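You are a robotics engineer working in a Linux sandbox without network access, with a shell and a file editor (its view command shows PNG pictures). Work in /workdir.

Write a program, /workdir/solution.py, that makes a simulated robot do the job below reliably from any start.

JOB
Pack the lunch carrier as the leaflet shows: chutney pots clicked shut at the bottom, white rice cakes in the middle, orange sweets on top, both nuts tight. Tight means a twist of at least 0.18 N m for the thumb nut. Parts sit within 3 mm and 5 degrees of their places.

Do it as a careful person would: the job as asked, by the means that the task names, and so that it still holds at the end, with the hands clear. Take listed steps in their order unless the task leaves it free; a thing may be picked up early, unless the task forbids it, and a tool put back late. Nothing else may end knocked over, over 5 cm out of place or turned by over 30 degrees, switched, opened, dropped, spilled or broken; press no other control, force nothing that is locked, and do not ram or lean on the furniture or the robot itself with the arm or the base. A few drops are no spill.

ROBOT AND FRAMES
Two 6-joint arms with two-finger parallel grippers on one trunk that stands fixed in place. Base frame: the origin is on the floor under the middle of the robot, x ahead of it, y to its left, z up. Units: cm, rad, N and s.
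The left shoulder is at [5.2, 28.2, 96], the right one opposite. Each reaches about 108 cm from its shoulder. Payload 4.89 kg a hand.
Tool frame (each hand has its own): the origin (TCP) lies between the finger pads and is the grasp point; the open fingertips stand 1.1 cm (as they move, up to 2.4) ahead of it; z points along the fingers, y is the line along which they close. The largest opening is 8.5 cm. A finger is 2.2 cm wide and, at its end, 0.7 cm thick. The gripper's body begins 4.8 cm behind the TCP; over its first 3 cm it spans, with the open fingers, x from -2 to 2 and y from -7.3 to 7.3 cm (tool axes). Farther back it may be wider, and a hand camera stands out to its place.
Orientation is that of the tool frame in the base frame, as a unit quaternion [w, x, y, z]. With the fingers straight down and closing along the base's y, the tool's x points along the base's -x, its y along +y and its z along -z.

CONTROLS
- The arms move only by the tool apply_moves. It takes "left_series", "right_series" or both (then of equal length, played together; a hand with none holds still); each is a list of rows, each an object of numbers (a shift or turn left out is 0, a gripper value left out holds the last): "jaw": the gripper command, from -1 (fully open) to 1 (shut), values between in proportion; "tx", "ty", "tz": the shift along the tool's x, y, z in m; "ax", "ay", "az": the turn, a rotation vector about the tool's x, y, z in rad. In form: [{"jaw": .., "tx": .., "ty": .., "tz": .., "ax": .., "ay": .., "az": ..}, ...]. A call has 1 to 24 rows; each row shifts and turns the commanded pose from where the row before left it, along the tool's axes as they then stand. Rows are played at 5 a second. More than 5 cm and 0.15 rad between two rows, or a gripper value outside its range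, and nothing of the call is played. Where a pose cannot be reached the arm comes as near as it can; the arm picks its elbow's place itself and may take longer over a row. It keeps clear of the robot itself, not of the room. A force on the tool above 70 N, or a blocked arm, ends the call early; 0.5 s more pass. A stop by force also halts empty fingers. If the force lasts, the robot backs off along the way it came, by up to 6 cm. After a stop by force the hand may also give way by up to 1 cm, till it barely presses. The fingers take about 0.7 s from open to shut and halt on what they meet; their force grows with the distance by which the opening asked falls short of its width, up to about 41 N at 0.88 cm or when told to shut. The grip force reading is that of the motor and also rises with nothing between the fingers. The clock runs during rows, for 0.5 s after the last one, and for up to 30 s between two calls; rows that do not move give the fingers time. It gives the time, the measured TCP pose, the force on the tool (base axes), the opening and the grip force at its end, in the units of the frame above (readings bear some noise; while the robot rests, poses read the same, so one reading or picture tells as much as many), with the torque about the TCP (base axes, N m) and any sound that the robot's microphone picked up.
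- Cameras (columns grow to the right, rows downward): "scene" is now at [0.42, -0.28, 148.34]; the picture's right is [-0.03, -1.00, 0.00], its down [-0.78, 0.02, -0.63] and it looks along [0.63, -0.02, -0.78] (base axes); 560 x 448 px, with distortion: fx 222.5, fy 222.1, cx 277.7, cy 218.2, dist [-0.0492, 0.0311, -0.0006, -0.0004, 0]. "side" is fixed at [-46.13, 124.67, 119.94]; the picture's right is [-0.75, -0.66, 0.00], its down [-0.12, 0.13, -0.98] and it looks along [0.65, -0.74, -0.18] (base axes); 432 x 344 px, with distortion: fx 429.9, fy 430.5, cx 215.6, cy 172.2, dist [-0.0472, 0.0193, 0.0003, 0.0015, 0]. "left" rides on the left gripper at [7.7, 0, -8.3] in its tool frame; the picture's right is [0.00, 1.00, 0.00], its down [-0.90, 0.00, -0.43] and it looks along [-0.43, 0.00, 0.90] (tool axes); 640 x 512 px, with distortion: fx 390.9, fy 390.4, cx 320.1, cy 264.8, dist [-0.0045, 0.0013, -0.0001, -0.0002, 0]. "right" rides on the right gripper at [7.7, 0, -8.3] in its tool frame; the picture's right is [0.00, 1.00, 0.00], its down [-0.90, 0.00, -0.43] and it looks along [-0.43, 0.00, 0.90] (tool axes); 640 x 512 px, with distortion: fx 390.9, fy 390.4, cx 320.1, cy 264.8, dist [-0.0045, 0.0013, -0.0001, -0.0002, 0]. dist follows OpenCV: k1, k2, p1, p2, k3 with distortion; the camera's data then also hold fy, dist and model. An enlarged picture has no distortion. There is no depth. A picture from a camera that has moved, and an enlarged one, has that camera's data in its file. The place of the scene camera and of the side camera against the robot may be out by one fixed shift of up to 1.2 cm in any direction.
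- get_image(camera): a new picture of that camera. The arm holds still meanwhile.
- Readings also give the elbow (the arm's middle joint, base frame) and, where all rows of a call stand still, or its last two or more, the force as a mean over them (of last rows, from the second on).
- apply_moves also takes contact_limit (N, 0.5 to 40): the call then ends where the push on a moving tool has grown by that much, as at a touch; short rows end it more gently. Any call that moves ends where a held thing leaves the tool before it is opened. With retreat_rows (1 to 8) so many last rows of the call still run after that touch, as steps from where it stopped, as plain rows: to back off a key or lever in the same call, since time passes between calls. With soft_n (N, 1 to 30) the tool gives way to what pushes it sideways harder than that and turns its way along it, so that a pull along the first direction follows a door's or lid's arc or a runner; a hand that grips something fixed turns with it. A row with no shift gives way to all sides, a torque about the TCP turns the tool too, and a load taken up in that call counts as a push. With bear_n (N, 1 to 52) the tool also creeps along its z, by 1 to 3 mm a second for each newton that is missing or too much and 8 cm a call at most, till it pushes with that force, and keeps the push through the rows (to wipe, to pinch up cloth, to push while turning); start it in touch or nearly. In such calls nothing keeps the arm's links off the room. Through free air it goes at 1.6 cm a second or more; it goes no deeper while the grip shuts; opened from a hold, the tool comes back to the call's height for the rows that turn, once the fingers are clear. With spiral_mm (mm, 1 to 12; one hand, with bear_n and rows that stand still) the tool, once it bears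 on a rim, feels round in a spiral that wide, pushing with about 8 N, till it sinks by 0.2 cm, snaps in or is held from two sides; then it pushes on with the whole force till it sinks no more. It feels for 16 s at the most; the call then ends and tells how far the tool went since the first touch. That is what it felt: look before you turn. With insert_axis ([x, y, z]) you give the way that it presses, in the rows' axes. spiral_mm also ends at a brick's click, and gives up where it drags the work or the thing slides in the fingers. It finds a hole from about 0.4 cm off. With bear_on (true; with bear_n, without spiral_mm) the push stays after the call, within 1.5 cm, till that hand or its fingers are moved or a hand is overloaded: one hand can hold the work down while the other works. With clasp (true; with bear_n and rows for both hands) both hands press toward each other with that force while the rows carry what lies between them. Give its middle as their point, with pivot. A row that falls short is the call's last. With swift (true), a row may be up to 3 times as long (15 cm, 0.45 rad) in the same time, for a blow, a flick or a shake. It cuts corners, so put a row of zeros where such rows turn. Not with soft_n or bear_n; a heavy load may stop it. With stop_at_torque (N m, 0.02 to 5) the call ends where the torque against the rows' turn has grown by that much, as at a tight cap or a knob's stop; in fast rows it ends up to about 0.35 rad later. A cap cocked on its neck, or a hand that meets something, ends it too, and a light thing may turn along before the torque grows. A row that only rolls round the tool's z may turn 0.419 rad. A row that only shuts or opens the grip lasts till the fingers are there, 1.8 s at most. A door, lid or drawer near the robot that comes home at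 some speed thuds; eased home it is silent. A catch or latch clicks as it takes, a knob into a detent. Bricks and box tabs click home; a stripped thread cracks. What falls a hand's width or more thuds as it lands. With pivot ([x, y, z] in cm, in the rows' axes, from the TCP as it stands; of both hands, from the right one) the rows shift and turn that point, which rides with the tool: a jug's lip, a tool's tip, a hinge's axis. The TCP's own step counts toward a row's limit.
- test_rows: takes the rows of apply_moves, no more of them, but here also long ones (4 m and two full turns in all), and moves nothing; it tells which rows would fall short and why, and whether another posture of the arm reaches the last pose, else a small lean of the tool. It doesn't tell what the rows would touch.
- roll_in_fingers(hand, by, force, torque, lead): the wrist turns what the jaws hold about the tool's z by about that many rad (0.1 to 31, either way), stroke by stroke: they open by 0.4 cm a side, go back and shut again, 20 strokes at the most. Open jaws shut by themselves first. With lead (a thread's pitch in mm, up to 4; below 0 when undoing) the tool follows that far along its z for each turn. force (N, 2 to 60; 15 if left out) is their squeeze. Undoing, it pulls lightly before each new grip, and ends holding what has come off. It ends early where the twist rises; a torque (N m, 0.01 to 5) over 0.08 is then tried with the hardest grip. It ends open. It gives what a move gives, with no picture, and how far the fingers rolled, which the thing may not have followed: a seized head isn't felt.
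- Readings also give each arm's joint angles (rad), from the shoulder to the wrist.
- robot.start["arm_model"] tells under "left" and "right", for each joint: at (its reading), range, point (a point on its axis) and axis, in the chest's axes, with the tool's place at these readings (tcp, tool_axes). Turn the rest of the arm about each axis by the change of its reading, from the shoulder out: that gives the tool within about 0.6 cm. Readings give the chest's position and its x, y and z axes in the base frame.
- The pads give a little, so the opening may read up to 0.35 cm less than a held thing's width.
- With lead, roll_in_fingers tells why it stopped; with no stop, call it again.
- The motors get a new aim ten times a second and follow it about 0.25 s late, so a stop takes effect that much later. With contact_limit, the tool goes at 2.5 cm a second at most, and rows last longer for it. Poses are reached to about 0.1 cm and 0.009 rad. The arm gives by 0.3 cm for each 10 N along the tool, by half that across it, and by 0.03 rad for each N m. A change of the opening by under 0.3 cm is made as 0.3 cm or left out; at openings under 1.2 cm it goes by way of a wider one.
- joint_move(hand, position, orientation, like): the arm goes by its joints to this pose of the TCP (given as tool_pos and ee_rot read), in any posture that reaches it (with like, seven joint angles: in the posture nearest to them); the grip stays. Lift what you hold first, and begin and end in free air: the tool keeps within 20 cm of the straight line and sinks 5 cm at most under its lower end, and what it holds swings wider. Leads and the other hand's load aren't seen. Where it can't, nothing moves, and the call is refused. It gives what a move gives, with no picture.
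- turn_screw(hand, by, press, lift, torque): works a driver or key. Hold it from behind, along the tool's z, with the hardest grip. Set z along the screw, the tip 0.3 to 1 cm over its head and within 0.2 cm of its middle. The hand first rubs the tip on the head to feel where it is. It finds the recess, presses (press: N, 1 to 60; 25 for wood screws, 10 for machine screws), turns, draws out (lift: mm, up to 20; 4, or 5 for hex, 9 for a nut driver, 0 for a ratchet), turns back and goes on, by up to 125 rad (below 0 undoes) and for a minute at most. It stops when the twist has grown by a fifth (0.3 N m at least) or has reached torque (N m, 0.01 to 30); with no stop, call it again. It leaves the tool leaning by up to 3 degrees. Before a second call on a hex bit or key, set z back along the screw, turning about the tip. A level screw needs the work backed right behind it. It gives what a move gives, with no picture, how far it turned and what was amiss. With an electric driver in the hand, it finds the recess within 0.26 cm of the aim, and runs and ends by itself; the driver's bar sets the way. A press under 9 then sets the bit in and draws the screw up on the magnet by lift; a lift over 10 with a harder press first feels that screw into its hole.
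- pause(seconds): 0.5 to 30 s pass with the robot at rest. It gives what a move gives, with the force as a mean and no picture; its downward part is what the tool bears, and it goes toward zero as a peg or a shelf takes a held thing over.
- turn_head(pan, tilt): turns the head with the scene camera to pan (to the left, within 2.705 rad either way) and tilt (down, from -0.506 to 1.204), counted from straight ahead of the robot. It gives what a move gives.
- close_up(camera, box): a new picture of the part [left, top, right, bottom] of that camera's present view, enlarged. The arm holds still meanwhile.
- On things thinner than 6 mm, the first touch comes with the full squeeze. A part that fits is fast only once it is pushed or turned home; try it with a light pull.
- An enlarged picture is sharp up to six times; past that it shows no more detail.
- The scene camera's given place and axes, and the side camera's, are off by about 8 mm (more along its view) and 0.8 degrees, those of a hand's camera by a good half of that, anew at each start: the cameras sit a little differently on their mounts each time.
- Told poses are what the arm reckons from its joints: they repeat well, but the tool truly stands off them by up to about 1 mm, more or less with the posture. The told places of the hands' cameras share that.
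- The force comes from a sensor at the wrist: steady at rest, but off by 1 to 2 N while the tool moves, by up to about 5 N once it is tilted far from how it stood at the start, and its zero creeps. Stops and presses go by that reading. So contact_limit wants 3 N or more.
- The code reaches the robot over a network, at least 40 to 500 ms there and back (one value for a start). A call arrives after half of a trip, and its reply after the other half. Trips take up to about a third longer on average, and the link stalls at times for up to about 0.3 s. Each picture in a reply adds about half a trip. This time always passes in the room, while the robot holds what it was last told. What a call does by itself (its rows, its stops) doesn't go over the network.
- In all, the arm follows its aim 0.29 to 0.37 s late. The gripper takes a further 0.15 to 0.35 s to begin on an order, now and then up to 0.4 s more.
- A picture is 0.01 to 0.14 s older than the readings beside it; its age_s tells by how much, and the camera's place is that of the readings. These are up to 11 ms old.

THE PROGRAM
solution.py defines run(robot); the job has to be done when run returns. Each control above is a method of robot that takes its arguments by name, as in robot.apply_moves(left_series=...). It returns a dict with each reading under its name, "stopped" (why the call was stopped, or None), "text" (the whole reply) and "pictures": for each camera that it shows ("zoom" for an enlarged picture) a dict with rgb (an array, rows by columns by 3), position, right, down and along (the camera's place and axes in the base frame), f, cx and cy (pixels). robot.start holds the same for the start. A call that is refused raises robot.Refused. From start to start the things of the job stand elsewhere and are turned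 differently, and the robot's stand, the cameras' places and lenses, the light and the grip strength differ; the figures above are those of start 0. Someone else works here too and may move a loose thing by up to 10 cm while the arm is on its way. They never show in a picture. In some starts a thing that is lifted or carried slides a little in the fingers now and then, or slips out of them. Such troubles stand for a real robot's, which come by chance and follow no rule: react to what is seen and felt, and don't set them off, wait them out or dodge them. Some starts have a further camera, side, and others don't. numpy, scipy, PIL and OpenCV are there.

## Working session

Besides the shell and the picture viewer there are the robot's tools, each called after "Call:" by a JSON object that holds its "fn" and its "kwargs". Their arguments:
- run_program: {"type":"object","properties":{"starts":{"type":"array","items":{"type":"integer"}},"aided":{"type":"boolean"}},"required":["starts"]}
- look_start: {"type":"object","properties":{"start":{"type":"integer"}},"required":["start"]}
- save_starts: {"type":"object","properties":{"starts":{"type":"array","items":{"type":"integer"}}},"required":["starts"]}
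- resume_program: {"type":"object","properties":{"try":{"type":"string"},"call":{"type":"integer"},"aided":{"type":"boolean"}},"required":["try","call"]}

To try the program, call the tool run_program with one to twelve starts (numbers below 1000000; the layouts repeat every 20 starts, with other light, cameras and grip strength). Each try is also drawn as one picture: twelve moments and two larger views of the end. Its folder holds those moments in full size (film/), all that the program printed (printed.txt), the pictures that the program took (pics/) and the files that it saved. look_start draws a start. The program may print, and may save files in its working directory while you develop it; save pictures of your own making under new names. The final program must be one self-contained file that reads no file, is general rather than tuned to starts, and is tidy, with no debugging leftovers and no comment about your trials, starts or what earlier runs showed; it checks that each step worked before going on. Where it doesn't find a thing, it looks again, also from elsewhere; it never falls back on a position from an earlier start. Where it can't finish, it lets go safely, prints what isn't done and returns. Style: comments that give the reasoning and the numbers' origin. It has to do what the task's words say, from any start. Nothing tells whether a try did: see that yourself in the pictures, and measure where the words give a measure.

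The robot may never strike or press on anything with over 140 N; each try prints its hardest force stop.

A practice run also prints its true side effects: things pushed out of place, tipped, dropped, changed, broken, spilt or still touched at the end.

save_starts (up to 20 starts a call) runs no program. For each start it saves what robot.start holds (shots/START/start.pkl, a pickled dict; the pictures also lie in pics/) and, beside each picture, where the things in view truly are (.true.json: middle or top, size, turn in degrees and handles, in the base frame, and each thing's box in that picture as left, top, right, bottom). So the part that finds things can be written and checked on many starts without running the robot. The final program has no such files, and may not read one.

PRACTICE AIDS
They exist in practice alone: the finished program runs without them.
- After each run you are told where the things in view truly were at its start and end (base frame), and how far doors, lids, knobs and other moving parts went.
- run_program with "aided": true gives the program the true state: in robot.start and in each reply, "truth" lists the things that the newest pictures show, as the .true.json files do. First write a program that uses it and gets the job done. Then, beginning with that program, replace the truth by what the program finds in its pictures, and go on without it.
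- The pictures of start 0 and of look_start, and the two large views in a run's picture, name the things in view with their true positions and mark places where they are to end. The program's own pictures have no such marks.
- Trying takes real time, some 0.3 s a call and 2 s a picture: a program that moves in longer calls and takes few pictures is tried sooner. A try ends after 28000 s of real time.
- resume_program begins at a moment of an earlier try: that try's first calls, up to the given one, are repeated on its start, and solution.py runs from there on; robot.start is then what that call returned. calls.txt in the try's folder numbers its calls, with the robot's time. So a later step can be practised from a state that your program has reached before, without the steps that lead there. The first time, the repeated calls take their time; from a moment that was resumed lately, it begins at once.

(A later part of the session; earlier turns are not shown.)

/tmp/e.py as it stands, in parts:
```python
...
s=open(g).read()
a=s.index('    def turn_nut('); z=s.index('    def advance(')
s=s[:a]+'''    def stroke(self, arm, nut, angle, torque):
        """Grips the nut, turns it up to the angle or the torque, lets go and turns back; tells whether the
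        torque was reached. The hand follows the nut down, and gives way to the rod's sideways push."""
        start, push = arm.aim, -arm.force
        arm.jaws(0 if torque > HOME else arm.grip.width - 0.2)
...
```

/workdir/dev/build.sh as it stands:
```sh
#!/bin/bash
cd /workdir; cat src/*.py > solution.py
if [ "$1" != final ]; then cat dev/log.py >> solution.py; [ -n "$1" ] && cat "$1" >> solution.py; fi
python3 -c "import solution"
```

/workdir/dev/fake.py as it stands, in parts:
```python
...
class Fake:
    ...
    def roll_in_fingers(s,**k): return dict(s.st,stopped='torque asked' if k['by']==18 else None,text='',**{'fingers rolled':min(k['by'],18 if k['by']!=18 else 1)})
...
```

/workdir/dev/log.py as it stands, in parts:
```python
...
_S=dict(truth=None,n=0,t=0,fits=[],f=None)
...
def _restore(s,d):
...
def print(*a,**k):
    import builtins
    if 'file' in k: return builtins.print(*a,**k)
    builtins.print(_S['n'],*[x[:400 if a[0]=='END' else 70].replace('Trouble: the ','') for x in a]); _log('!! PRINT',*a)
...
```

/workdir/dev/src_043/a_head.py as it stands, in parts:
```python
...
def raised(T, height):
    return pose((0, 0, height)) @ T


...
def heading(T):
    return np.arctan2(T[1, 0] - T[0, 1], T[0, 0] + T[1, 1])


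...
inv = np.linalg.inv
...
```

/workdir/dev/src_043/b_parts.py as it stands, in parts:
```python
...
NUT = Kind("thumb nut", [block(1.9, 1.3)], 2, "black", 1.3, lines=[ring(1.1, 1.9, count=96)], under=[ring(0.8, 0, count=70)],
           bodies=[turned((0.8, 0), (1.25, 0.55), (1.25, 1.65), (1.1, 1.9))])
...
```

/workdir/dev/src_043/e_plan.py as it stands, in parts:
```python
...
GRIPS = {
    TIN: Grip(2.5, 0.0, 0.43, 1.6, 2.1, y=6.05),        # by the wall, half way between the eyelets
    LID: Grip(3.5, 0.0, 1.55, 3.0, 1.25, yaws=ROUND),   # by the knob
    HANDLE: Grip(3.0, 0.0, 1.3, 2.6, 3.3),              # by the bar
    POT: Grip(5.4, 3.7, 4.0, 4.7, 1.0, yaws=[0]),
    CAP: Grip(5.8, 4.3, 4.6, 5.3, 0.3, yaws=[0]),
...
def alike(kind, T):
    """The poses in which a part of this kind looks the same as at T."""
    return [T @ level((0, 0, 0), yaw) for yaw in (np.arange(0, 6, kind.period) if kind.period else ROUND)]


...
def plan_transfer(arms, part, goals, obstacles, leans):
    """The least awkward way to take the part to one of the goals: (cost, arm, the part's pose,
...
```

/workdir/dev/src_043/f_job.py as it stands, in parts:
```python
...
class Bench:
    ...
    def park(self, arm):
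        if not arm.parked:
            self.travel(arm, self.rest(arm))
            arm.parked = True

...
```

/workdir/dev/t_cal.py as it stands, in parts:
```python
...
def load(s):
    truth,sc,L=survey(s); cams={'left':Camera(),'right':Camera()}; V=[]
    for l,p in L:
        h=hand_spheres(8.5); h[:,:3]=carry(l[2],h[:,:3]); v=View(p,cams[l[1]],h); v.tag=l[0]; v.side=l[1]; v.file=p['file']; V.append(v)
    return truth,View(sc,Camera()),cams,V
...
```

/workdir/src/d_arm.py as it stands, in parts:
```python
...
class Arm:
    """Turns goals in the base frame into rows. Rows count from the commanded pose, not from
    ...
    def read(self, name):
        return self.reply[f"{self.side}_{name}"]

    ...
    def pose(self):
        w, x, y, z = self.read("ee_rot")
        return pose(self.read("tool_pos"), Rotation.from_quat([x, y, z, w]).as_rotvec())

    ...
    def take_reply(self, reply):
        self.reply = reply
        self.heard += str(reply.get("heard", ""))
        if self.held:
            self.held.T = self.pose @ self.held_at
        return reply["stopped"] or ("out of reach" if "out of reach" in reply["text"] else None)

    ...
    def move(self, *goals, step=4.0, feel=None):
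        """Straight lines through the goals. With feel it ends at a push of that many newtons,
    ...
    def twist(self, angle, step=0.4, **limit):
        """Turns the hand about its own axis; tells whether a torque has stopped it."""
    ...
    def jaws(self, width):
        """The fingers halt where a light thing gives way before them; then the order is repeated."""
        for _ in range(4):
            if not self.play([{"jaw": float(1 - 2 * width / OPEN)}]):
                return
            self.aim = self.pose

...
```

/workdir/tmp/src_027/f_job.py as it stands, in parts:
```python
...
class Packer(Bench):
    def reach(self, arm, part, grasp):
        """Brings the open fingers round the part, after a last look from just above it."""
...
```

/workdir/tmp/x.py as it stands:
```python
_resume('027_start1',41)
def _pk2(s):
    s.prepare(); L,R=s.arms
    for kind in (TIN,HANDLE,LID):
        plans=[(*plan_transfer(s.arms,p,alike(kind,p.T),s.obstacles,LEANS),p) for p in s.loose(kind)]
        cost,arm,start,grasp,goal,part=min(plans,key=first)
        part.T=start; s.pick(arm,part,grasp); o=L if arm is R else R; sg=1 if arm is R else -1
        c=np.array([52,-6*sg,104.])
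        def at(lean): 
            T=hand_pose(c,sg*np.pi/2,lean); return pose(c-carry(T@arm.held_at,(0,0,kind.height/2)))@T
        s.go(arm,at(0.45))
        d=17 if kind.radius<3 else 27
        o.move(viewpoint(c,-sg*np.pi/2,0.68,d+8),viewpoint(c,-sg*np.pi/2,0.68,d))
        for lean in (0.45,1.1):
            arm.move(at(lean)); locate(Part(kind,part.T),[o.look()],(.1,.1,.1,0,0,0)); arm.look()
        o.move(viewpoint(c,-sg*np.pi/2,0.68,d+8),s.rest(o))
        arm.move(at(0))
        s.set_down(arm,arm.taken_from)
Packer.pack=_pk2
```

```bash
cd /workdir && sed -n 1745,1757p runs/035_start3/solution.py | cut -c1-260; grep -E " (free|grip|turn[01]|step|wait|open) " runs/035_start3/log.txt | cut -c1-4,12-110 | head -48
```

```text
    _S['f']=open('log.txt','w'); t=_time.time()
    try: _run(_Spy(robot))
    except Trouble as e: print('TROUBLE',e)
    finally:
        _pk.dump(_S['fits'],open('fits.pkl','wb')); _log('real %.0f s'%(_time.time()-t))
_resume('031_start3:380')
L=['']
def tighten(s,nut):
    if L==['']: s.to_tighten+=[14,15]
    arm=s.reach_nut(nut); arm.jaws(3.4)
    def show(tag):
        tr=arm.look().truth; out=' '.join('%s%s/%d'%(t['name'][:1],np.array(t['centre'][:2]),t['yaw']) for t in tr if t['name'] in('carrier frame','sweet ball'))
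        _log('X',tag,'%.2f'%heading(arm.pose@FINGERS_DOWN),'M',arm.read('moment')[2],*[int(t['yaw']) for t in tr if t['name']=='thumb nut'],out*(out!=L[-1])); L.append(out)
 533 X free 2.39 M 0.0 -35 -64 c[66.7 -4.5]/-46 s[68.8 -2.6]/-2 s[64.6 -6.7]/116
 535 X grip 2.39 M -0.03 -35 -64 
 537 X turn0 0.39 M -0.01 -150 -64 
 539 X turn0 -1.61 M -0.02 96 -64 
 542 X free 2.39 M 0.0 96 -64 
 544 X grip 2.39 M 0.01 96 -64 
 546 X turn0 0.40 M 0.05 -19 -64 c[66.7 -4.5]/-46 s[68.8 -2.6]/-2 s[64.6 -6.6]/116
 548 X turn1 -0.47 M -0.07 -69 -64 c[66.7 -4.5]/-46 s[68.8 -2.5]/-2 s[64.5 -6.6]/116
 550 X step -0.54 M 0.24 -73 -64 
 552 X step -0.61 M 0.3 -77 -65 
 554 X wait -0.62 M 0.11 -78 -65 
 556 X open -0.62 M 0.0 -78 -65 
 558 X wait -0.62 M 0.0 -78 -65 
 569 X free 2.30 M -0.01 -78 -65 
 571 X grip 2.30 M -0.01 -78 -65 c[66.7 -4.5]/-47 s[68.8 -2.6]/-2 s[64.5 -6.6]/116
 573 X turn0 0.30 M 0.06 -78 -179 
 575 X turn0 -1.70 M 0.0 -77 66 c[66.7 -4.5]/-47 s[68.8 -2.6]/-2 s[64.5 -6.6]/115
 578 X free 2.30 M -0.02 -76 64 c[66.7 -4.5]/-47 s[68.8 -2.6]/-2 s[64.5 -6.6]/116
 580 X grip 2.30 M -0.03 -77 64 c[66.7 -4.5]/-47 s[68.7 -2.6]/-2 s[64.5 -6.6]/116
 582 X turn1 0.72 M -0.2 -68 -23 c[66.7 -4.6]/-47 s[68.3 -3. ]/-3 s[64.3 -6.7]/115
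 584 X step 0.66 M 0.34 -68 -25 
 586 X wait 0.66 M 0.17 -68 -25 
 588 X open 0.64 M -0.01 -69 -25 
 590 X wait 0.64 M -0.01 -69 -25 
 600 X free 2.40 M -0.01 -69 -25 
 602 X grip 2.40 M -0.03 -69 -25 
 604 X turn1 2.20 M -0.3 -68 -25 
 606 X step 2.14 M 0.47 -69 -25 
 608 X wait 2.13 M 0.15 -69 -25 
 610 X open 2.13 M -0.01 -69 -25 
 612 X wait 2.13 M -0.01 -69 -25 
 624 X free 2.30 M 0.0 -69 -25 
 626 X grip 2.30 M 0.02 -69 -25 
 628 X turn1 2.27 M -0.21 -69 -21 
 630 X step 2.21 M 0.21 -69 -25 
 632 X step 2.13 M 0.27 -69 -25 
 634 X step 2.05 M 0.14 -69 -25 
 636 X step 1.97 M 0.09 -69 -25 
 638 X step 1.89 M 0.37 -69 -25 
 640 X wait 1.89 M 0.23 -69 -25 
 642 X open 1.88 M 0.0 -69 -25 
 644 X wait 1.88 M 0.0 -69 -25 
 656 X free 2.40 M -0.01 -69 -25 
 658 X grip 2.40 M -0.02 -69 -25 c[66.7 -4.5]/-47 s[68.3 -3. ]/-3 s[64.3 -6.7]/115
 660 X turn1 2.18 M -0.27 -69 -25 
 662 X step 2.13 M 0.42 -69 -25 
 664 X wait 2.12 M 0.17 -70 -25 
 666 X open 2.11 M -0.01 -70 -25 
```

```bash
cd /workdir && cat > dev/probe.py <<'E'
class _P:
    def __init__(s,robot,side):
        s.r=robot; s.a=Arm(robot,side); s.o='right' if side=='left' else 'left'; s.ang=0; s.tot=0; s.y=None; s.out=[]; s.f=open('probe.txt','w')
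    def true(s):
        T=[t for t in s.r.get_image(camera=s.a.side)['truth'] if t['name']=='thumb nut']
        t=min(T,key=lambda t:np.linalg.norm(t['centre']-s.a.pose[:3,3]))
        if s.y is not None: s.tot-=np.radians((t['yaw']-s.y+180)%360-180)
        s.y=t['yaw']; return t['centre'][2]
    def show(s,tag):
        z=s.true(); print('%s hand %.2f nut %.2f z %.1f M %.2f F %s other %.1f w %.2f %s'%(tag,s.ang,s.tot,z,s.a.read('moment')[2],s.a.read('ft_force'),s.a.reply[s.o+'_ft_force'][2],s.a.width,s.a.reply.get('heard') or ''),file=s.f,flush=True)
    def tw(s,d,step=.4,tag='tw'):
        s.a.twist(d,step); s.ang+=d
        if tag: s.show(tag)
    def regrip(s,to=0):
        s.a.jaws(3.4); s.tw(to-s.ang,tag='open'); s.a.jaws(0); s.show('shut')
E
cat dev/probe.py > /tmp/x.py; cat >> /tmp/x.py <<'E'
def run(robot):
    p=_P(robot,'left'); p.tot=35.5; p.show('start'); p.a.jaws(0); p.show('shut')
    p.tw(1.2,.1)
    for k in range(6): p.tw(.15,.031)
    for j in range(4):
        p.regrip()
        for k in range(7): p.tw(.3,.031)
    p.regrip(2.1)
    for k in range(4): p.tw(-.03,.031)
    for k in range(6): p.tw(-.3,.031)
E
dev/build.sh /tmp/x.py; sed -n '829,833p' runs/044_start31/calls.txt
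```

```text
829 1373.5 s apply_moves
830 1374.6 s apply_moves
831 1374.6 s get_image
832 1376.0 s apply_moves
833 1378.2 s apply_moves
```

Call:
{"fn": "resume_program", "kwargs": {"try": "044_start31", "call": 830, "aided": true}}

```text
start 31: the program ran to its end; ended at 1515 s after 118 calls; force stops 0; side effects: tf nut0 is still touched; tf handle is still touched; picture: runs/045_start31/film.png
truly, at the start (base frame, cm): carrier frame middle [76.4, 0.5, 81.5], turned -49.0 degrees; lunch tin middle [65.1, -11.8, 76.2], turned 129.0 degrees; lunch tin middle [47.6, 2.4, 76.2], turned -67.0 degrees; lunch tin middle [61.8, 14.4, 76.2], turned -49.0 degrees; carrier lid middle [106.3, -11.2, 75.2], turned -41.0 degrees; carrier handle middle [79.3, 13.7, 76.6], turned -47.0 degrees; chutney pot middle [76.4, -23.9, 75.7], turned 136.0 degrees; rice cake middle [82.2, -29.3, 75.6], turned 136.0 degrees; sweet ball middle [87.9, -34.8, 76.0], turned 136.0 degrees; chutney pot middle [83.4, -15.9, 75.7], turned -54.0 degrees; rice cake middle [88.4, -24.8, 75.6], turned -58.0 degrees; sweet ball middle [96.0, -27.9, 76.0], turned -31.0 degrees; pot lid middle [86.6, -8.3, 74.6], turned 139.0 degrees; thumb nut middle [63.7, 28.2, 74.9], turned 99.0 degrees; pot lid middle [94.2, -4.1, 74.6], turned 21.0 degrees; thumb nut middle [68.1, 22.7, 74.9], turned 124.0 degrees
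truly, at the end (base frame, cm): carrier frame middle [76.4, 0.6, 81.5], turned -49.0 degrees; lunch tin middle [76.4, 0.6, 76.8], turned 130.0 degrees; lunch tin middle [76.4, 0.6, 85.0], turned -49.0 degrees; lunch tin middle [76.4, 0.5, 80.9], turned -49.0 degrees; carrier lid middle [76.5, 0.6, 88.0], turned -50.0 degrees; carrier handle middle [76.5, 0.6, 90.2], turned -50.0 degrees; thumb nut middle [71.6, 6.2, 89.0], turned -168.0 degrees; thumb nut middle [81.2, -5.1, 88.9], turned 41.0 degrees; lunch carrier leaflet middle [91.2, 20.6, 87.3], turned -44.0 degrees; lunch tray middle [84.9, -26.4, 74.5], turned -44.0 degrees
truly, parts that move: light switch rocker turns from -7 (shut) to 7 (open) degrees: 7 at the start, 7 to 7 on the way, 7 at the end
```

```bash
cd /workdir; cat runs/045_start31/probe.txt
```

```text
start hand 0.00 nut 35.50 z 89.0 M 0.01 F [0.3, 0.6, -0.5] other 19.6 w 3.48 
shut hand 0.00 nut 35.50 z 89.0 M 0.00 F [0.3, 1.0, 0.0] other 19.7 w 2.52 
tw hand 1.20 nut 36.69 z 88.9 M 0.02 F [-1.9, 1.4, -0.6] other 19.5 w 2.52 
tw hand 1.35 nut 36.84 z 88.9 M 0.01 F [1.5, 0.3, -0.4] other 19.8 w 2.52 
tw hand 1.50 nut 36.98 z 88.9 M 0.02 F [2.4, 0.2, 0.1] other 20.0 w 2.52 
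tw hand 1.65 nut 37.14 z 88.9 M 0.12 F [3.0, 0.5, -0.6] other 19.9 w 2.52 
tw hand 1.80 nut 37.16 z 88.9 M 0.25 F [2.5, 1.2, -0.3] other 19.9 w 2.56 
tw hand 1.95 nut 37.19 z 88.9 M 0.25 F [2.9, 1.3, -0.3] other 19.7 w 2.60 
tw hand 2.10 nut 37.19 z 88.9 M 0.15 F [2.9, 0.8, 0.1] other 20.0 w 2.56 
open hand 0.00 nut 37.18 z 88.9 M -0.01 F [0.7, 0.6, -1.0] other 19.9 w 3.44 
shut hand 0.00 nut 37.18 z 88.9 M -0.01 F [0.5, 0.9, -0.4] other 19.7 w 2.56 
tw hand 0.30 nut 37.19 z 88.9 M 0.35 F [1.2, 1.2, -0.1] other 20.2 w 2.60 
tw hand 0.60 nut 37.19 z 88.9 M 0.11 F [2.0, 0.7, -0.2] other 19.9 w 2.52 
tw hand 0.90 nut 37.19 z 88.9 M 0.27 F [2.8, 0.0, -0.5] other 20.1 w 2.60 
tw hand 1.20 nut 37.19 z 88.9 M 0.33 F [2.6, 0.5, 0.3] other 20.3 w 2.52 
tw hand 1.50 nut 37.21 z 88.9 M 0.23 F [2.6, 1.2, -0.5] other 20.1 w 2.60 
tw hand 1.80 nut 37.21 z 88.9 M 0.44 F [2.5, 1.5, 0.0] other 20.3 w 2.56 
tw hand 2.10 nut 37.19 z 88.9 M 0.17 F [3.2, 0.6, -0.4] other 20.2 w 2.56 
open hand 0.00 nut 37.19 z 88.9 M -0.01 F [0.6, 0.4, -0.1] other 20.3 w 3.48 
shut hand 0.00 nut 37.19 z 88.9 M 0.00 F [0.2, 1.6, 0.4] other 19.9 w 2.56 
tw hand 0.30 nut 37.21 z 88.9 M 0.34 F [1.2, 0.6, -0.4] other 20.1 w 2.60 
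tw hand 0.60 nut 37.19 z 88.9 M 0.15 F [-0.2, 0.6, -0.7] other 20.2 w 2.52 
tw hand 0.90 nut 37.21 z 88.9 M 0.22 F [2.2, 1.2, -0.2] other 20.4 w 2.60 
tw hand 1.20 nut 37.21 z 88.9 M 0.32 F [1.8, 4.7, 0.1] other 20.3 w 2.52 
tw hand 1.50 nut 37.21 z 88.9 M 0.24 F [2.0, 2.2, -0.4] other 20.0 w 2.60 
tw hand 1.80 nut 37.21 z 88.9 M 0.41 F [2.9, 2.3, -0.5] other 20.1 w 2.56 
tw hand 2.10 nut 37.21 z 88.9 M 0.17 F [2.0, 0.4, 0.0] other 20.2 w 2.56 
open hand 0.00 nut 37.19 z 88.9 M -0.01 F [0.1, 0.7, -0.6] other 20.3 w 3.48 
shut hand 0.00 nut 37.19 z 88.9 M 0.00 F [-0.2, 2.8, -0.1] other 19.9 w 2.56 
tw hand 0.30 nut 37.21 z 88.9 M 0.37 F [1.3, -0.1, 1.2] other 20.3 w 2.56 
tw hand 0.60 nut 37.19 z 88.9 M 0.13 F [-2.1, 4.1, 1.2] other 19.6 w 2.52 
tw hand 0.90 nut 37.21 z 88.9 M 0.27 F [2.9, 2.6, 0.0] other 20.3 w 2.60 
tw hand 1.20 nut 37.21 z 88.9 M 0.34 F [1.6, 3.7, -0.3] other 20.2 w 2.52 
tw hand 1.50 nut 37.21 z 88.9 M 0.23 F [2.1, 0.9, 0.1] other 20.2 w 2.60 
tw hand 1.80 nut 37.21 z 88.9 M 0.49 F [2.4, 1.6, -0.6] other 20.5 w 2.56 
tw hand 2.10 nut 37.21 z 88.9 M 0.15 F [2.2, 0.5, -0.7] other 20.0 w 2.56 
open hand 0.00 nut 37.19 z 88.9 M -0.01 F [0.6, 0.8, -0.2] other 20.0 w 3.48 
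shut hand 0.00 nut 37.19 z 88.9 M -0.01 F [-2.2, 0.7, 1.4] other 19.9 w 2.56 
tw hand 0.30 nut 37.21 z 88.9 M 0.36 F [0.1, 1.0, 1.4] other 20.0 w 2.56 
tw hand 0.60 nut 37.21 z 88.9 M 0.15 F [1.6, 0.7, 1.4] other 19.8 w 2.52 
tw hand 0.90 nut 37.21 z 88.9 M 0.27 F [-1.3, 4.1, 2.2] other 19.3 w 2.60 
tw hand 1.20 nut 37.21 z 88.9 M 0.34 F [2.2, 1.5, -0.1] other 20.8 w 2.52 
tw hand 1.50 nut 37.21 z 88.9 M 0.21 F [2.1, 4.0, -0.1] other 20.4 w 2.60 
tw hand 1.80 nut 37.21 z 88.9 M 0.41 F [2.8, 3.5, -0.5] other 20.2 w 2.56 
tw hand 2.10 nut 37.21 z 88.9 M 0.16 F [-1.9, 0.6, -0.4] other 20.0 w 2.56 
open hand 2.10 nut 37.19 z 88.9 M -0.01 F [0.7, 0.9, -0.1] other 19.8 w 3.44 
shut hand 2.10 nut 37.19 z 88.9 M 0.01 F [-1.4, 1.1, 1.7] other 19.5 w 2.56 
tw hand 2.07 nut 37.18 z 88.9 M -0.02 F [-1.7, 1.3, 1.7] other 19.6 w 2.56 
tw hand 2.04 nut 37.14 z 88.9 M -0.03 F [-1.7, 1.2, 2.0] other 19.8 w 2.56 
tw hand 2.01 nut 37.11 z 88.9 M -0.03 F [-1.8, 1.4, 2.1] other 19.3 w 2.56 
tw hand 1.98 nut 37.07 z 88.9 M -0.04 F [2.0, 0.8, 1.5] other 19.9 w 2.56 
tw hand 1.68 nut 36.77 z 88.9 M -0.05 F [3.0, 0.9, 1.8] other 19.5 w 2.56 
tw hand 1.38 nut 36.48 z 88.9 M -0.04 F [3.0, 0.7, 1.7] other 20.0 w 2.56 
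tw hand 1.08 nut 36.16 z 88.9 M -0.05 F [3.2, 1.2, 1.7] other 20.1 w 2.56 
tw hand 0.78 nut 35.87 z 89.0 M -0.03 F [3.2, 0.6, 1.4] other 19.6 w 2.56 
tw hand 0.48 nut 35.55 z 89.0 M -0.03 F [3.4, 0.7, 1.3] other 19.7 w 2.56 
tw hand 0.18 nut 35.26 z 89.0 M -0.03 F [3.1, 1.0, 1.6] other 20.0 w 2.56 
```

```bash
cd /workdir && cat dev/probe.py > /tmp/x.py; cat >> /tmp/x.py <<'E'
def run(robot):
    p=_P(robot,'left'); p.tot=35.5; p.show('start')
    h=Arm(robot,'right'); h.move(raised(h.aim,1.5),step=.2)
    def roll(by,tq):
        b=p.a.pose; st=p.a.take_reply(robot.roll_in_fingers(hand='left',by=by,torque=tq,lead=1.0)); p.a.aim=p.a.pose; p.ang+=heading(inv(b)@p.a.pose); p.show('roll %s %s'%(p.a.reply['fingers rolled'],st))
    roll(18,.23); roll(1.5,.33)
    p.regrip(1.0)
    for k in range(4): p.tw(.03,.031)
    for k in range(8): p.tw(-.03,.031)
    for j in range(3):
        p.regrip()
        for k in range(7): p.tw(.3,.031)
        p.regrip(2.1)
        for k in range(3): p.tw(-.03,.031)
E
dev/build.sh /tmp/x.py
```

```text
(no output)
```

Call:
{"fn": "resume_program", "kwargs": {"try": "044_start31", "call": 830, "aided": true}}

```text
start 31: the program ran to its end; ended at 1516 s after 125 calls; force stops 0; side effects: tf nut0 is still touched; picture: runs/046_start31/film.png
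truly, at the start (base frame, cm): carrier frame middle [76.4, 0.5, 81.5], turned -49.0 degrees; lunch tin middle [65.1, -11.8, 76.2], turned 129.0 degrees; lunch tin middle [47.6, 2.4, 76.2], turned -67.0 degrees; lunch tin middle [61.8, 14.4, 76.2], turned -49.0 degrees; carrier lid middle [106.3, -11.2, 75.2], turned -41.0 degrees; carrier handle middle [79.3, 13.7, 76.6], turned -47.0 degrees; chutney pot middle [76.4, -23.9, 75.7], turned 136.0 degrees; rice cake middle [82.2, -29.3, 75.6], turned 136.0 degrees; sweet ball middle [87.9, -34.8, 76.0], turned 136.0 degrees; chutney pot middle [83.4, -15.9, 75.7], turned -54.0 degrees; rice cake middle [88.4, -24.8, 75.6], turned -58.0 degrees; sweet ball middle [96.0, -27.9, 76.0], turned -31.0 degrees; pot lid middle [86.6, -8.3, 74.6], turned 139.0 degrees; thumb nut middle [63.7, 28.2, 74.9], turned 99.0 degrees; pot lid middle [94.2, -4.1, 74.6], turned 21.0 degrees; thumb nut middle [68.1, 22.7, 74.9], turned 124.0 degrees
truly, at the end (base frame, cm): carrier frame middle [76.4, 0.5, 81.5], turned -50.0 degrees; lunch tin middle [76.4, 0.6, 76.8], turned 130.0 degrees; lunch tin middle [76.4, 0.6, 85.0], turned -49.0 degrees; lunch tin middle [76.4, 0.5, 80.9], turned -49.0 degrees; carrier lid middle [76.4, 0.6, 88.0], turned -50.0 degrees; carrier handle middle [76.4, 0.6, 90.2], turned -49.0 degrees; thumb nut middle [71.6, 6.2, 88.9], turned -2.0 degrees; thumb nut middle [81.2, -5.1, 88.9], turned 41.0 degrees; lunch carrier leaflet middle [91.2, 20.6, 87.3], turned -44.0 degrees; lunch tray middle [84.9, -26.4, 74.5], turned -44.0 degrees
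```

```bash
cd /workdir; sed -e 's/ other.*//' runs/046_start31/probe.txt
```

```text
start hand 0.00 nut 35.50 z 89.0 M 0.01 F [0.3, 0.6, -0.5]
roll 2.269 the twist at the wrist rose to the torque asked for hand 1.67 nut 38.22 z 88.9 M -0.01 F [0.9, 0.9, 0.2]
roll 0.0 the twist at the wrist rose to the torque asked for hand 1.84 nut 38.41 z 88.9 M -0.02 F [0.6, 0.6, 0.5]
open hand 1.00 nut 38.41 z 88.9 M -0.01 F [0.5, 0.6, 0.0]
shut hand 1.00 nut 38.41 z 88.9 M 0.01 F [0.6, 0.8, -0.3]
tw hand 1.03 nut 38.41 z 88.9 M 0.30 F [1.2, 0.8, -0.4]
tw hand 1.06 nut 38.41 z 88.9 M 0.28 F [0.0, 0.4, 0.2]
tw hand 1.09 nut 38.41 z 88.9 M 0.23 F [0.2, 0.7, -0.2]
tw hand 1.12 nut 38.43 z 88.9 M 0.25 F [0.3, 0.9, 0.3]
tw hand 1.09 nut 38.41 z 88.9 M -0.30 F [0.9, 0.7, -0.2]
tw hand 1.06 nut 38.41 z 88.9 M -0.29 F [0.5, 0.8, -0.3]
tw hand 1.03 nut 38.41 z 88.9 M -0.28 F [-0.2, 0.9, -0.1]
tw hand 1.00 nut 38.41 z 88.9 M -0.24 F [0.8, 0.6, -0.1]
tw hand 0.97 nut 38.40 z 88.9 M -0.19 F [0.4, 0.7, 0.1]
tw hand 0.94 nut 38.40 z 88.9 M -0.19 F [1.2, 0.9, 0.0]
tw hand 0.91 nut 38.40 z 88.9 M -0.20 F [0.8, 0.7, -0.4]
tw hand 0.88 nut 38.40 z 88.9 M -0.16 F [0.6, 1.2, -0.2]
open hand 0.00 nut 38.40 z 88.9 M -0.01 F [0.6, 1.0, 0.0]
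shut hand 0.00 nut 38.40 z 88.9 M -0.02 F [1.0, 1.5, -0.1]
tw hand 0.30 nut 38.40 z 88.9 M 0.27 F [0.3, 0.3, 0.1]
tw hand 0.60 nut 38.61 z 88.9 M 0.36 F [0.9, 0.2, -0.3]
tw hand 0.90 nut 38.62 z 88.9 M 0.16 F [0.9, 0.6, -0.8]
tw hand 1.20 nut 38.62 z 88.9 M 0.33 F [0.5, 0.5, -0.6]
tw hand 1.50 nut 38.62 z 88.9 M 0.13 F [0.9, 0.7, -0.6]
tw hand 1.80 nut 38.64 z 88.9 M 0.28 F [1.4, 0.2, 0.1]
tw hand 2.10 nut 38.64 z 88.9 M 0.26 F [0.7, 0.3, -0.5]
open hand 2.10 nut 38.64 z 88.9 M -0.01 F [0.5, 0.5, -0.5]
shut hand 2.10 nut 38.64 z 88.9 M -0.04 F [-0.6, 0.9, 0.4]
tw hand 2.07 nut 38.64 z 88.9 M -0.29 F [0.8, 0.2, -0.1]
tw hand 2.04 nut 38.64 z 88.9 M -0.37 F [1.0, 0.5, -0.1]
tw hand 2.01 nut 38.64 z 88.9 M -0.40 F [0.5, 0.7, -0.3]
open hand 0.00 nut 38.62 z 88.9 M 0.00 F [0.2, 0.7, -0.5]
shut hand 0.00 nut 38.62 z 88.9 M -0.03 F [1.2, -0.6, -0.1]
tw hand 0.30 nut 38.64 z 88.9 M 0.24 F [0.3, 1.3, 0.2]
tw hand 0.60 nut 38.64 z 88.9 M 0.45 F [0.3, 0.8, -0.2]
tw hand 0.90 nut 38.66 z 88.9 M 0.17 F [0.9, 0.8, -0.5]
tw hand 1.20 nut 38.66 z 88.9 M 0.37 F [0.6, 0.4, 0.0]
tw hand 1.50 nut 38.68 z 88.9 M 0.14 F [0.1, 0.9, -0.2]
tw hand 1.80 nut 38.68 z 88.9 M 0.30 F [0.6, 1.1, -0.7]
tw hand 2.10 nut 38.68 z 88.9 M 0.20 F [0.1, 1.6, -0.3]
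open hand 2.10 nut 38.68 z 88.9 M 0.01 F [0.3, 1.3, -0.6]
shut hand 2.10 nut 38.68 z 88.9 M -0.01 F [0.8, 1.3, -0.6]
tw hand 2.07 nut 38.68 z 88.9 M -0.37 F [0.9, 1.0, -0.4]
tw hand 2.04 nut 38.68 z 88.9 M -0.45 F [0.5, 0.9, 0.5]
tw hand 2.01 nut 38.64 z 88.9 M -0.47 F [0.5, 1.0, -0.1]
open hand 0.00 nut 38.64 z 88.9 M 0.00 F [0.4, 1.1, -0.7]
shut hand 0.00 nut 38.64 z 88.9 M -0.01 F [0.6, 1.9, -0.5]
tw hand 0.30 nut 38.64 z 88.9 M 0.25 F [0.6, 0.8, -0.6]
tw hand 0.60 nut 38.66 z 88.9 M 0.43 F [0.5, 0.6, -0.7]
tw hand 0.90 nut 38.66 z 88.9 M 0.21 F [0.2, 1.1, -0.4]
tw hand 1.20 nut 38.68 z 88.9 M 0.26 F [3.4, -0.1, 0.1]
tw hand 1.50 nut 38.68 z 88.9 M 0.13 F [0.6, 0.9, -0.7]
tw hand 1.80 nut 38.69 z 88.9 M 0.30 F [0.1, 3.6, -0.4]
tw hand 2.10 nut 38.69 z 88.9 M 0.18 F [0.4, 0.7, -0.1]
open hand 2.10 nut 38.69 z 88.9 M 0.00 F [0.5, 0.9, 0.1]
shut hand 2.10 nut 38.69 z 88.9 M 0.03 F [0.7, 1.0, 0.1]
tw hand 2.07 nut 38.69 z 88.9 M -0.42 F [0.7, 1.0, -0.5]
tw hand 2.04 nut 38.68 z 88.9 M -0.42 F [-0.2, 0.9, 0.3]
tw hand 2.01 nut 38.64 z 88.9 M -0.41 F [0.9, 0.6, -0.3]
```

```bash
cd /workdir && python3 -c "
import pickle; print(sorted(pickle.load(open('runs/044_start31/ck.pkl','rb'))))" 2>&1 | tail -1; cat >> dev/probe.py <<'E'
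    def goto(s,P,arm,step,tot):
        s.a.jaws(3.4); s.a.move(raised(s.a.aim,5),step=1.5); P.park(s.a)
        nut=P.placed[step]; _,_,nut.T,grasp,_=plan_transfer([arm],nut,alike(NUT,nut.T),P.obstacles,[0])
        P.reach(arm,nut,GRIPS[NUT],grasp); s.a=arm; s.ang=1.05; s.y=None; s.tot=tot; s.show('AT %d'%step); print('yaw',s.y,file=s.f)
    def back(s,n=3):
        s.regrip(s.ang)
        for k in range(n): s.tw(-.015,.031,'back')
        s.tw(.015*n,.031)
    def ramp(s,n,d=.15,step=.031,stop=.3):
        for k in range(n):
            if s.ang>2.05: s.regrip()
            t=s.tot; s.tw(d,step)
            if s.a.read('moment')[2]>stop or s.tot-t<.03: break
def _packer(robot,spec):
    _S['f']=open('log.txt','w'); P=Packer(robot); r,n=spec.split(':'); _restore(P,_pk.load(open('/workdir/runs/%s/ck.pkl'%r,'rb'))[int(n)])
    for a in P.arms: a.aim=a.pose; a.parked=False
    return P
E
cat dev/probe.py > /tmp/x.py; cat >> /tmp/x.py <<'E'
def run(robot):
    P=_packer(robot,'044_start31:843'); L,R=P.arms
    p=_P(robot,'left'); p.a=L; p.tot=35.5; p.show('start')
    R.move(raised(R.aim,1.5),step=.2); R.move(R.aim@pose((0,0,-8)))
    L.jaws(0); p.tw(1.35,.1); p.ramp(20); p.back()
    R.pressing=True; P.busy=L
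    L.jaws(3.4); L.move(raised(L.aim,5),step=1.5); P.park(L); R.pressing=False
    p.goto(P,R,14,37.26); p.regrip(); p.ramp(20); p.back()
    p.goto(P,L,15,0); p.back()
E
dev/build.sh /tmp/x.py; grep -n -A42 "def other" src/f_job.py
```

```text
[549, 682, 710, 843, 906, 928, 987]
76:    def other(self, arm):
77-        return self.arms[arm is self.arms[0]]
78-
79-    def travel(self, arm, goal, height=3.5):
80-        """Takes the hand to goal, crossing no lower than height, above the low things on the table."""
81-        other, hub = self.other(arm), self.table.T[:3, 3] + (-22, 0.2 * arm.base[1], 32)
82-        obstacles = self.obstacles + [self.air(height)] + ([] if other.parked else [other.bulk(other.aim, hand_spheres(other.width))])
83-        way = plan_path(arm, goal, arm.width, obstacles, hub)
84-        self.busy, arm.parked = arm, False
85-        arm.move(*way, step=3.0 if arm.held else 4.5)
86-
87-    def go(self, arm, goal, height=3.5):
88-        """Like travel, but the other arm makes room first, unless it is holding something down."""
89-        if not self.other(arm).pressing:
90-            self.park(self.other(arm))
91-        self.travel(arm, goal, height)
92-
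93-    def rest(self, arm):
94-        return hand_pose(self.table.T[:3, 3] + (-38, 1.05 * arm.base[1], 36), 0)
95-
96-    def park(self, arm):
97-        if not arm.parked:
98-            self.travel(arm, self.rest(arm))
99-            arm.parked = True
100-
101-    def view(self, arm, target, distance, yaw, lean, height=3.5):
102-        """A picture of target from the clear pose nearest to this yaw and lean, or None."""
103-        choices = np.array(list(itertools.product(np.radians(np.arange(-180, 180, 15)), np.radians((-25, -12, 0, 12, 25)))))
104-        poses = np.array([viewpoint(target, *choice, distance) for choice in choices])
105-        cost = awkwardness(arm, poses, OPEN, self.obstacles + [self.air(height)], margin=2.0)
106-        cost += wrap(choices[:, 0] - yaw) ** 2 + 10 * (choices[:, 1] - lean) ** 2
107-        if np.isinf(cost.min()):
108-            return None
109-        self.go(arm, poses[cost.argmin()], height)
110-        if arm.width < OPEN - 0.3:
111-            arm.jaws(OPEN)
112-        return arm.look()
113-
114-    # ---- finding things
115-
116-    def overview(self, arm, yaw):
117-        """Pictures of the table's middle and of its quarters on this arm's side, from above
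118-        everything that stands on it."""
```

Call:
{"fn": "resume_program", "kwargs": {"try": "044_start31", "call": 830, "aided": true}}

```text
start 31: the program ran to its end; ended at 1483 s after 109 calls; force stops 0; side effects: tf nut0 is still touched; picture: runs/047_start31/film.png
truly, at the start (base frame, cm): carrier frame middle [76.4, 0.5, 81.5], turned -49.0 degrees; lunch tin middle [65.1, -11.8, 76.2], turned 129.0 degrees; lunch tin middle [47.6, 2.4, 76.2], turned -67.0 degrees; lunch tin middle [61.8, 14.4, 76.2], turned -49.0 degrees; carrier lid middle [106.3, -11.2, 75.2], turned -41.0 degrees; carrier handle middle [79.3, 13.7, 76.6], turned -47.0 degrees; chutney pot middle [76.4, -23.9, 75.7], turned 136.0 degrees; rice cake middle [82.2, -29.3, 75.6], turned 136.0 degrees; sweet ball middle [87.9, -34.8, 76.0], turned 136.0 degrees; chutney pot middle [83.4, -15.9, 75.7], turned -54.0 degrees; rice cake middle [88.4, -24.8, 75.6], turned -58.0 degrees; sweet ball middle [96.0, -27.9, 76.0], turned -31.0 degrees; pot lid middle [86.6, -8.3, 74.6], turned 139.0 degrees; thumb nut middle [63.7, 28.2, 74.9], turned 99.0 degrees; pot lid middle [94.2, -4.1, 74.6], turned 21.0 degrees; thumb nut middle [68.1, 22.7, 74.9], turned 124.0 degrees
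truly, at the end (base frame, cm): carrier frame middle [76.4, 0.5, 81.5], turned -49.0 degrees; lunch tin middle [76.4, 0.6, 76.8], turned 131.0 degrees; lunch tin middle [76.4, 0.6, 85.0], turned -49.0 degrees; lunch tin middle [76.4, 0.5, 80.9], turned -49.0 degrees; carrier lid middle [76.4, 0.6, 88.0], turned -50.0 degrees; carrier handle middle [76.5, 0.6, 90.2], turned -49.0 degrees; thumb nut middle [71.6, 6.1, 88.9], turned 17.0 degrees; thumb nut middle [81.3, -5.1, 88.9], turned 1.0 degrees; lunch carrier leaflet middle [91.2, 20.6, 87.3], turned -44.0 degrees; lunch tray middle [84.9, -26.4, 74.5], turned -44.0 degrees
truly, parts that move: light switch rocker turns from -7 (shut) to 7 (open) degrees: 7 at the start, 7 to 7 on the way, 7 at the end
```

```bash
cd /workdir; sed -e 's/ other.*//' runs/047_start31/probe.txt
```

```text
start hand 0.00 nut 35.50 z 89.0 M 0.01 F [0.3, 0.6, -0.5]
tw hand 1.35 nut 36.84 z 88.9 M 0.02 F [0.2, 0.1, 0.2]
tw hand 1.50 nut 36.98 z 88.9 M 0.01 F [1.0, -1.8, -0.3]
tw hand 1.65 nut 37.14 z 88.9 M 0.01 F [0.7, 0.3, -0.2]
tw hand 1.80 nut 37.30 z 88.9 M 0.01 F [0.1, 1.2, 0.0]
tw hand 1.95 nut 37.45 z 88.9 M 0.06 F [0.2, 1.0, 0.8]
tw hand 2.10 nut 37.59 z 88.9 M 0.07 F [-0.8, 1.6, 0.8]
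open hand 0.00 nut 37.59 z 88.9 M -0.02 F [0.4, 0.6, -0.4]
shut hand 0.00 nut 37.59 z 88.9 M 0.01 F [0.0, 1.8, -0.1]
tw hand 0.15 nut 37.73 z 88.9 M 0.09 F [0.8, 0.5, -0.5]
tw hand 0.30 nut 37.89 z 88.9 M 0.10 F [0.6, 0.6, -0.3]
tw hand 0.45 nut 38.05 z 88.9 M 0.16 F [1.0, 0.8, -0.5]
tw hand 0.60 nut 38.19 z 88.9 M 0.22 F [1.0, 0.4, -0.4]
tw hand 0.75 nut 38.33 z 88.9 M 0.33 F [0.3, 1.1, -0.3]
open hand 0.75 nut 38.33 z 88.9 M 0.00 F [0.1, 0.9, -0.2]
shut hand 0.75 nut 38.33 z 88.9 M -0.01 F [0.5, 1.3, -0.2]
back hand 0.73 nut 38.33 z 88.9 M -0.22 F [0.3, 0.9, -0.4]
back hand 0.72 nut 38.33 z 88.9 M -0.26 F [0.0, 1.3, 0.5]
back hand 0.70 nut 38.31 z 88.9 M -0.28 F [0.5, 0.7, -0.4]
tw hand 0.75 nut 38.33 z 88.9 M 0.30 F [1.1, 0.1, -0.3]
AT 14 hand 1.05 nut 37.26 z 88.9 M 0.01 F [0.4, 0.0, 0.9]
yaw 41.0
open hand 0.00 nut 37.26 z 88.9 M 0.00 F [0.5, 0.3, 0.6]
shut hand 0.00 nut 37.26 z 88.9 M 0.01 F [0.3, 1.0, 0.7]
tw hand 0.15 nut 37.40 z 88.9 M 0.10 F [0.1, 0.4, 0.7]
tw hand 0.30 nut 37.54 z 88.9 M 0.09 F [0.6, 0.0, 0.2]
tw hand 0.45 nut 37.70 z 88.9 M 0.17 F [0.0, -0.7, 0.6]
tw hand 0.60 nut 37.84 z 88.9 M 0.17 F [0.7, 0.0, 0.2]
tw hand 0.75 nut 37.99 z 88.9 M 0.23 F [0.2, -0.2, 1.1]
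tw hand 0.90 nut 37.99 z 88.9 M 0.16 F [0.9, -0.2, 0.1]
open hand 0.90 nut 37.99 z 88.9 M 0.00 F [0.3, -0.1, 0.1]
shut hand 0.90 nut 37.99 z 88.9 M -0.02 F [0.3, 0.0, 0.2]
back hand 0.89 nut 37.98 z 88.9 M -0.23 F [0.2, -1.1, 0.8]
back hand 0.87 nut 37.98 z 88.9 M -0.20 F [1.0, 0.5, -0.1]
back hand 0.85 nut 37.96 z 88.9 M -0.21 F [0.3, 0.6, 0.6]
tw hand 0.90 nut 37.96 z 88.9 M 0.12 F [0.2, 0.0, 0.4]
AT 15 hand 1.05 nut 0.00 z 88.9 M -0.01 F [0.3, 1.1, -0.3]
yaw 16.0
open hand 1.05 nut 0.00 z 88.9 M 0.00 F [0.5, 0.7, -0.4]
shut hand 1.05 nut 0.00 z 88.9 M -0.01 F [0.0, 0.7, -0.3]
back hand 1.04 nut 0.00 z 88.9 M -0.20 F [1.0, -2.3, -0.1]
back hand 1.02 nut 0.00 z 88.9 M -0.30 F [0.1, -2.0, 0.3]
back hand 1.01 nut -0.02 z 88.9 M -0.34 F [0.2, 0.5, 0.0]
tw hand 1.05 nut -0.02 z 88.9 M 0.24 F [0.6, 0.7, -0.2]
```

```bash
cd /workdir && cat dev/probe.py > /tmp/x.py; cat >> /tmp/x.py <<'E'
def run(robot):
    P=_packer(robot,'044_start31:843'); L,R=P.arms
    p=_P(robot,'left'); p.a=L; p.tot=35.5; p.show('start'); pressed=R.aim
    say=lambda *a:print(*a,file=p.f)
    def stop_tw(d,step,tq):
        b=L.pose; r=L.twist(d,step,stop_at_torque=tq); p.ang+=heading(inv(b)@L.pose); p.show('stop%d'%r)
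    say('== as in 044: light grip, fast, stop; then slow strokes with the stop armed, helper touching')
    L.jaws(2.4); stop_tw(1.79,.3,.12); L.jaws(3.4); p.tw(-p.ang,tag='open'); L.jaws(2.4); stop_tw(2.09,.3,.12)
    for k in range(3): p.regrip(); stop_tw(.7,.03,.23)
    say('== no stop armed'); p.regrip(); p.ramp(5)
    say('== helper lifted'); R.move(raised(R.aim,1.5),step=.2); p.regrip(); p.ramp(12); p.back()
E
dev/build.sh /tmp/x.py
```

```text
(no output)
```

Call:
{"fn": "resume_program", "kwargs": {"try": "044_start31", "call": 830, "aided": true}}

```text
start 31: the program ran to its end; ended at 1453 s after 67 calls; force stops 0; side effects: tf nut0 is still touched; picture: runs/048_start31/film.png
truly, at the start (base frame, cm): carrier frame middle [76.4, 0.5, 81.5], turned -49.0 degrees; lunch tin middle [65.1, -11.8, 76.2], turned 129.0 degrees; lunch tin middle [47.6, 2.4, 76.2], turned -67.0 degrees; lunch tin middle [61.8, 14.4, 76.2], turned -49.0 degrees; carrier lid middle [106.3, -11.2, 75.2], turned -41.0 degrees; carrier handle middle [79.3, 13.7, 76.6], turned -47.0 degrees; chutney pot middle [76.4, -23.9, 75.7], turned 136.0 degrees; rice cake middle [82.2, -29.3, 75.6], turned 136.0 degrees; sweet ball middle [87.9, -34.8, 76.0], turned 136.0 degrees; chutney pot middle [83.4, -15.9, 75.7], turned -54.0 degrees; rice cake middle [88.4, -24.8, 75.6], turned -58.0 degrees; sweet ball middle [96.0, -27.9, 76.0], turned -31.0 degrees; pot lid middle [86.6, -8.3, 74.6], turned 139.0 degrees; thumb nut middle [63.7, 28.2, 74.9], turned 99.0 degrees; pot lid middle [94.2, -4.1, 74.6], turned 21.0 degrees; thumb nut middle [68.1, 22.7, 74.9], turned 124.0 degrees
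truly, at the end (base frame, cm): carrier frame middle [76.4, 0.5, 81.5], turned -49.0 degrees; lunch tin middle [76.4, 0.6, 76.8], turned 131.0 degrees; lunch tin middle [76.3, 0.6, 85.0], turned -49.0 degrees; lunch tin middle [76.4, 0.5, 80.9], turned -49.0 degrees; carrier lid middle [76.4, 0.6, 88.0], turned -49.0 degrees; carrier handle middle [76.4, 0.5, 90.2], turned -49.0 degrees; thumb nut middle [71.5, 6.2, 88.9], turned 166.0 degrees; thumb nut middle [81.2, -5.1, 88.9], turned 42.0 degrees; lunch carrier leaflet middle [91.2, 20.6, 87.3], turned -44.0 degrees; lunch tray middle [84.9, -26.4, 74.5], turned -44.0 degrees
```

```bash
cd /workdir; sed -e 's/ w .*//' runs/048_start31/probe.txt
```

```text
start hand 0.00 nut 35.50 z 89.0 M 0.01 F [0.3, 0.6, -0.5] other 19.6
== as in 044: light grip, fast, stop; then slow strokes with the stop armed, helper touching
stop1 hand 1.77 nut 37.14 z 88.9 M -0.05 F [0.5, 0.9, -0.1] other 1.7
open hand 0.00 nut 37.12 z 88.9 M -0.01 F [0.8, 1.1, -0.1] other 1.4
stop0 hand 2.08 nut 39.20 z 88.9 M 0.04 F [1.2, 0.6, 0.0] other 1.1
open hand 0.00 nut 39.20 z 88.9 M -0.01 F [0.8, 0.6, -0.4] other 1.0
shut hand 0.00 nut 39.20 z 88.9 M -0.01 F [1.0, -0.5, -0.2] other 1.0
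stop0 hand 0.69 nut 39.88 z 88.9 M 0.07 F [0.8, 1.0, -0.6] other 0.9
open hand 0.00 nut 39.88 z 88.9 M -0.01 F [0.8, 0.9, -0.4] other 0.9
shut hand 0.00 nut 39.88 z 88.9 M 0.00 F [0.7, 1.3, -0.2] other 1.0
stop0 hand 0.69 nut 40.56 z 88.9 M 0.12 F [0.8, 0.8, -0.3] other 0.7
open hand 0.00 nut 40.56 z 88.9 M 0.01 F [0.7, 0.5, 0.3] other 0.9
shut hand 0.00 nut 40.56 z 88.9 M -0.02 F [0.0, 1.4, 0.0] other 0.9
stop0 hand 0.70 nut 41.26 z 88.9 M 0.12 F [1.0, 0.8, -0.1] other 0.7
== no stop armed
open hand 0.00 nut 41.26 z 88.9 M -0.01 F [0.1, 0.8, 0.1] other 0.4
shut hand 0.00 nut 41.26 z 88.9 M -0.01 F [0.4, 1.2, -0.1] other 0.6
tw hand 0.15 nut 41.42 z 88.9 M 0.12 F [0.9, 1.2, 0.1] other 0.8
tw hand 0.30 nut 41.56 z 88.9 M 0.13 F [1.0, 0.8, -0.2] other 0.5
tw hand 0.45 nut 41.71 z 88.9 M 0.13 F [0.5, 1.0, -0.6] other 0.7
tw hand 0.60 nut 41.85 z 88.9 M 0.13 F [1.0, 0.7, -0.1] other 0.7
tw hand 0.75 nut 42.01 z 88.9 M 0.10 F [1.1, 0.9, -0.5] other 1.3
== helper lifted
open hand 0.00 nut 41.99 z 88.9 M -0.01 F [0.2, 0.7, -0.6] other -1.3
shut hand 0.00 nut 41.99 z 88.9 M -0.01 F [-0.1, 3.6, 0.0] other -1.4
tw hand 0.15 nut 41.99 z 88.9 M 0.13 F [-2.4, 4.3, 0.5] other -1.1
open hand 0.15 nut 41.99 z 88.9 M -0.02 F [0.4, 0.7, -0.3] other -1.0
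shut hand 0.15 nut 41.99 z 88.9 M 0.00 F [-0.6, 3.4, 0.9] other -1.4
back hand 0.14 nut 41.99 z 88.9 M -0.14 F [-0.9, 3.0, 0.2] other -1.3
back hand 0.12 nut 41.99 z 88.9 M -0.37 F [-2.4, 2.0, 0.0] other -1.2
back hand 0.11 nut 41.99 z 88.9 M -0.40 F [-2.5, 1.5, -0.3] other -1.2
tw hand 0.15 nut 41.99 z 88.9 M 0.17 F [0.2, 0.8, -0.3] other -1.1
```

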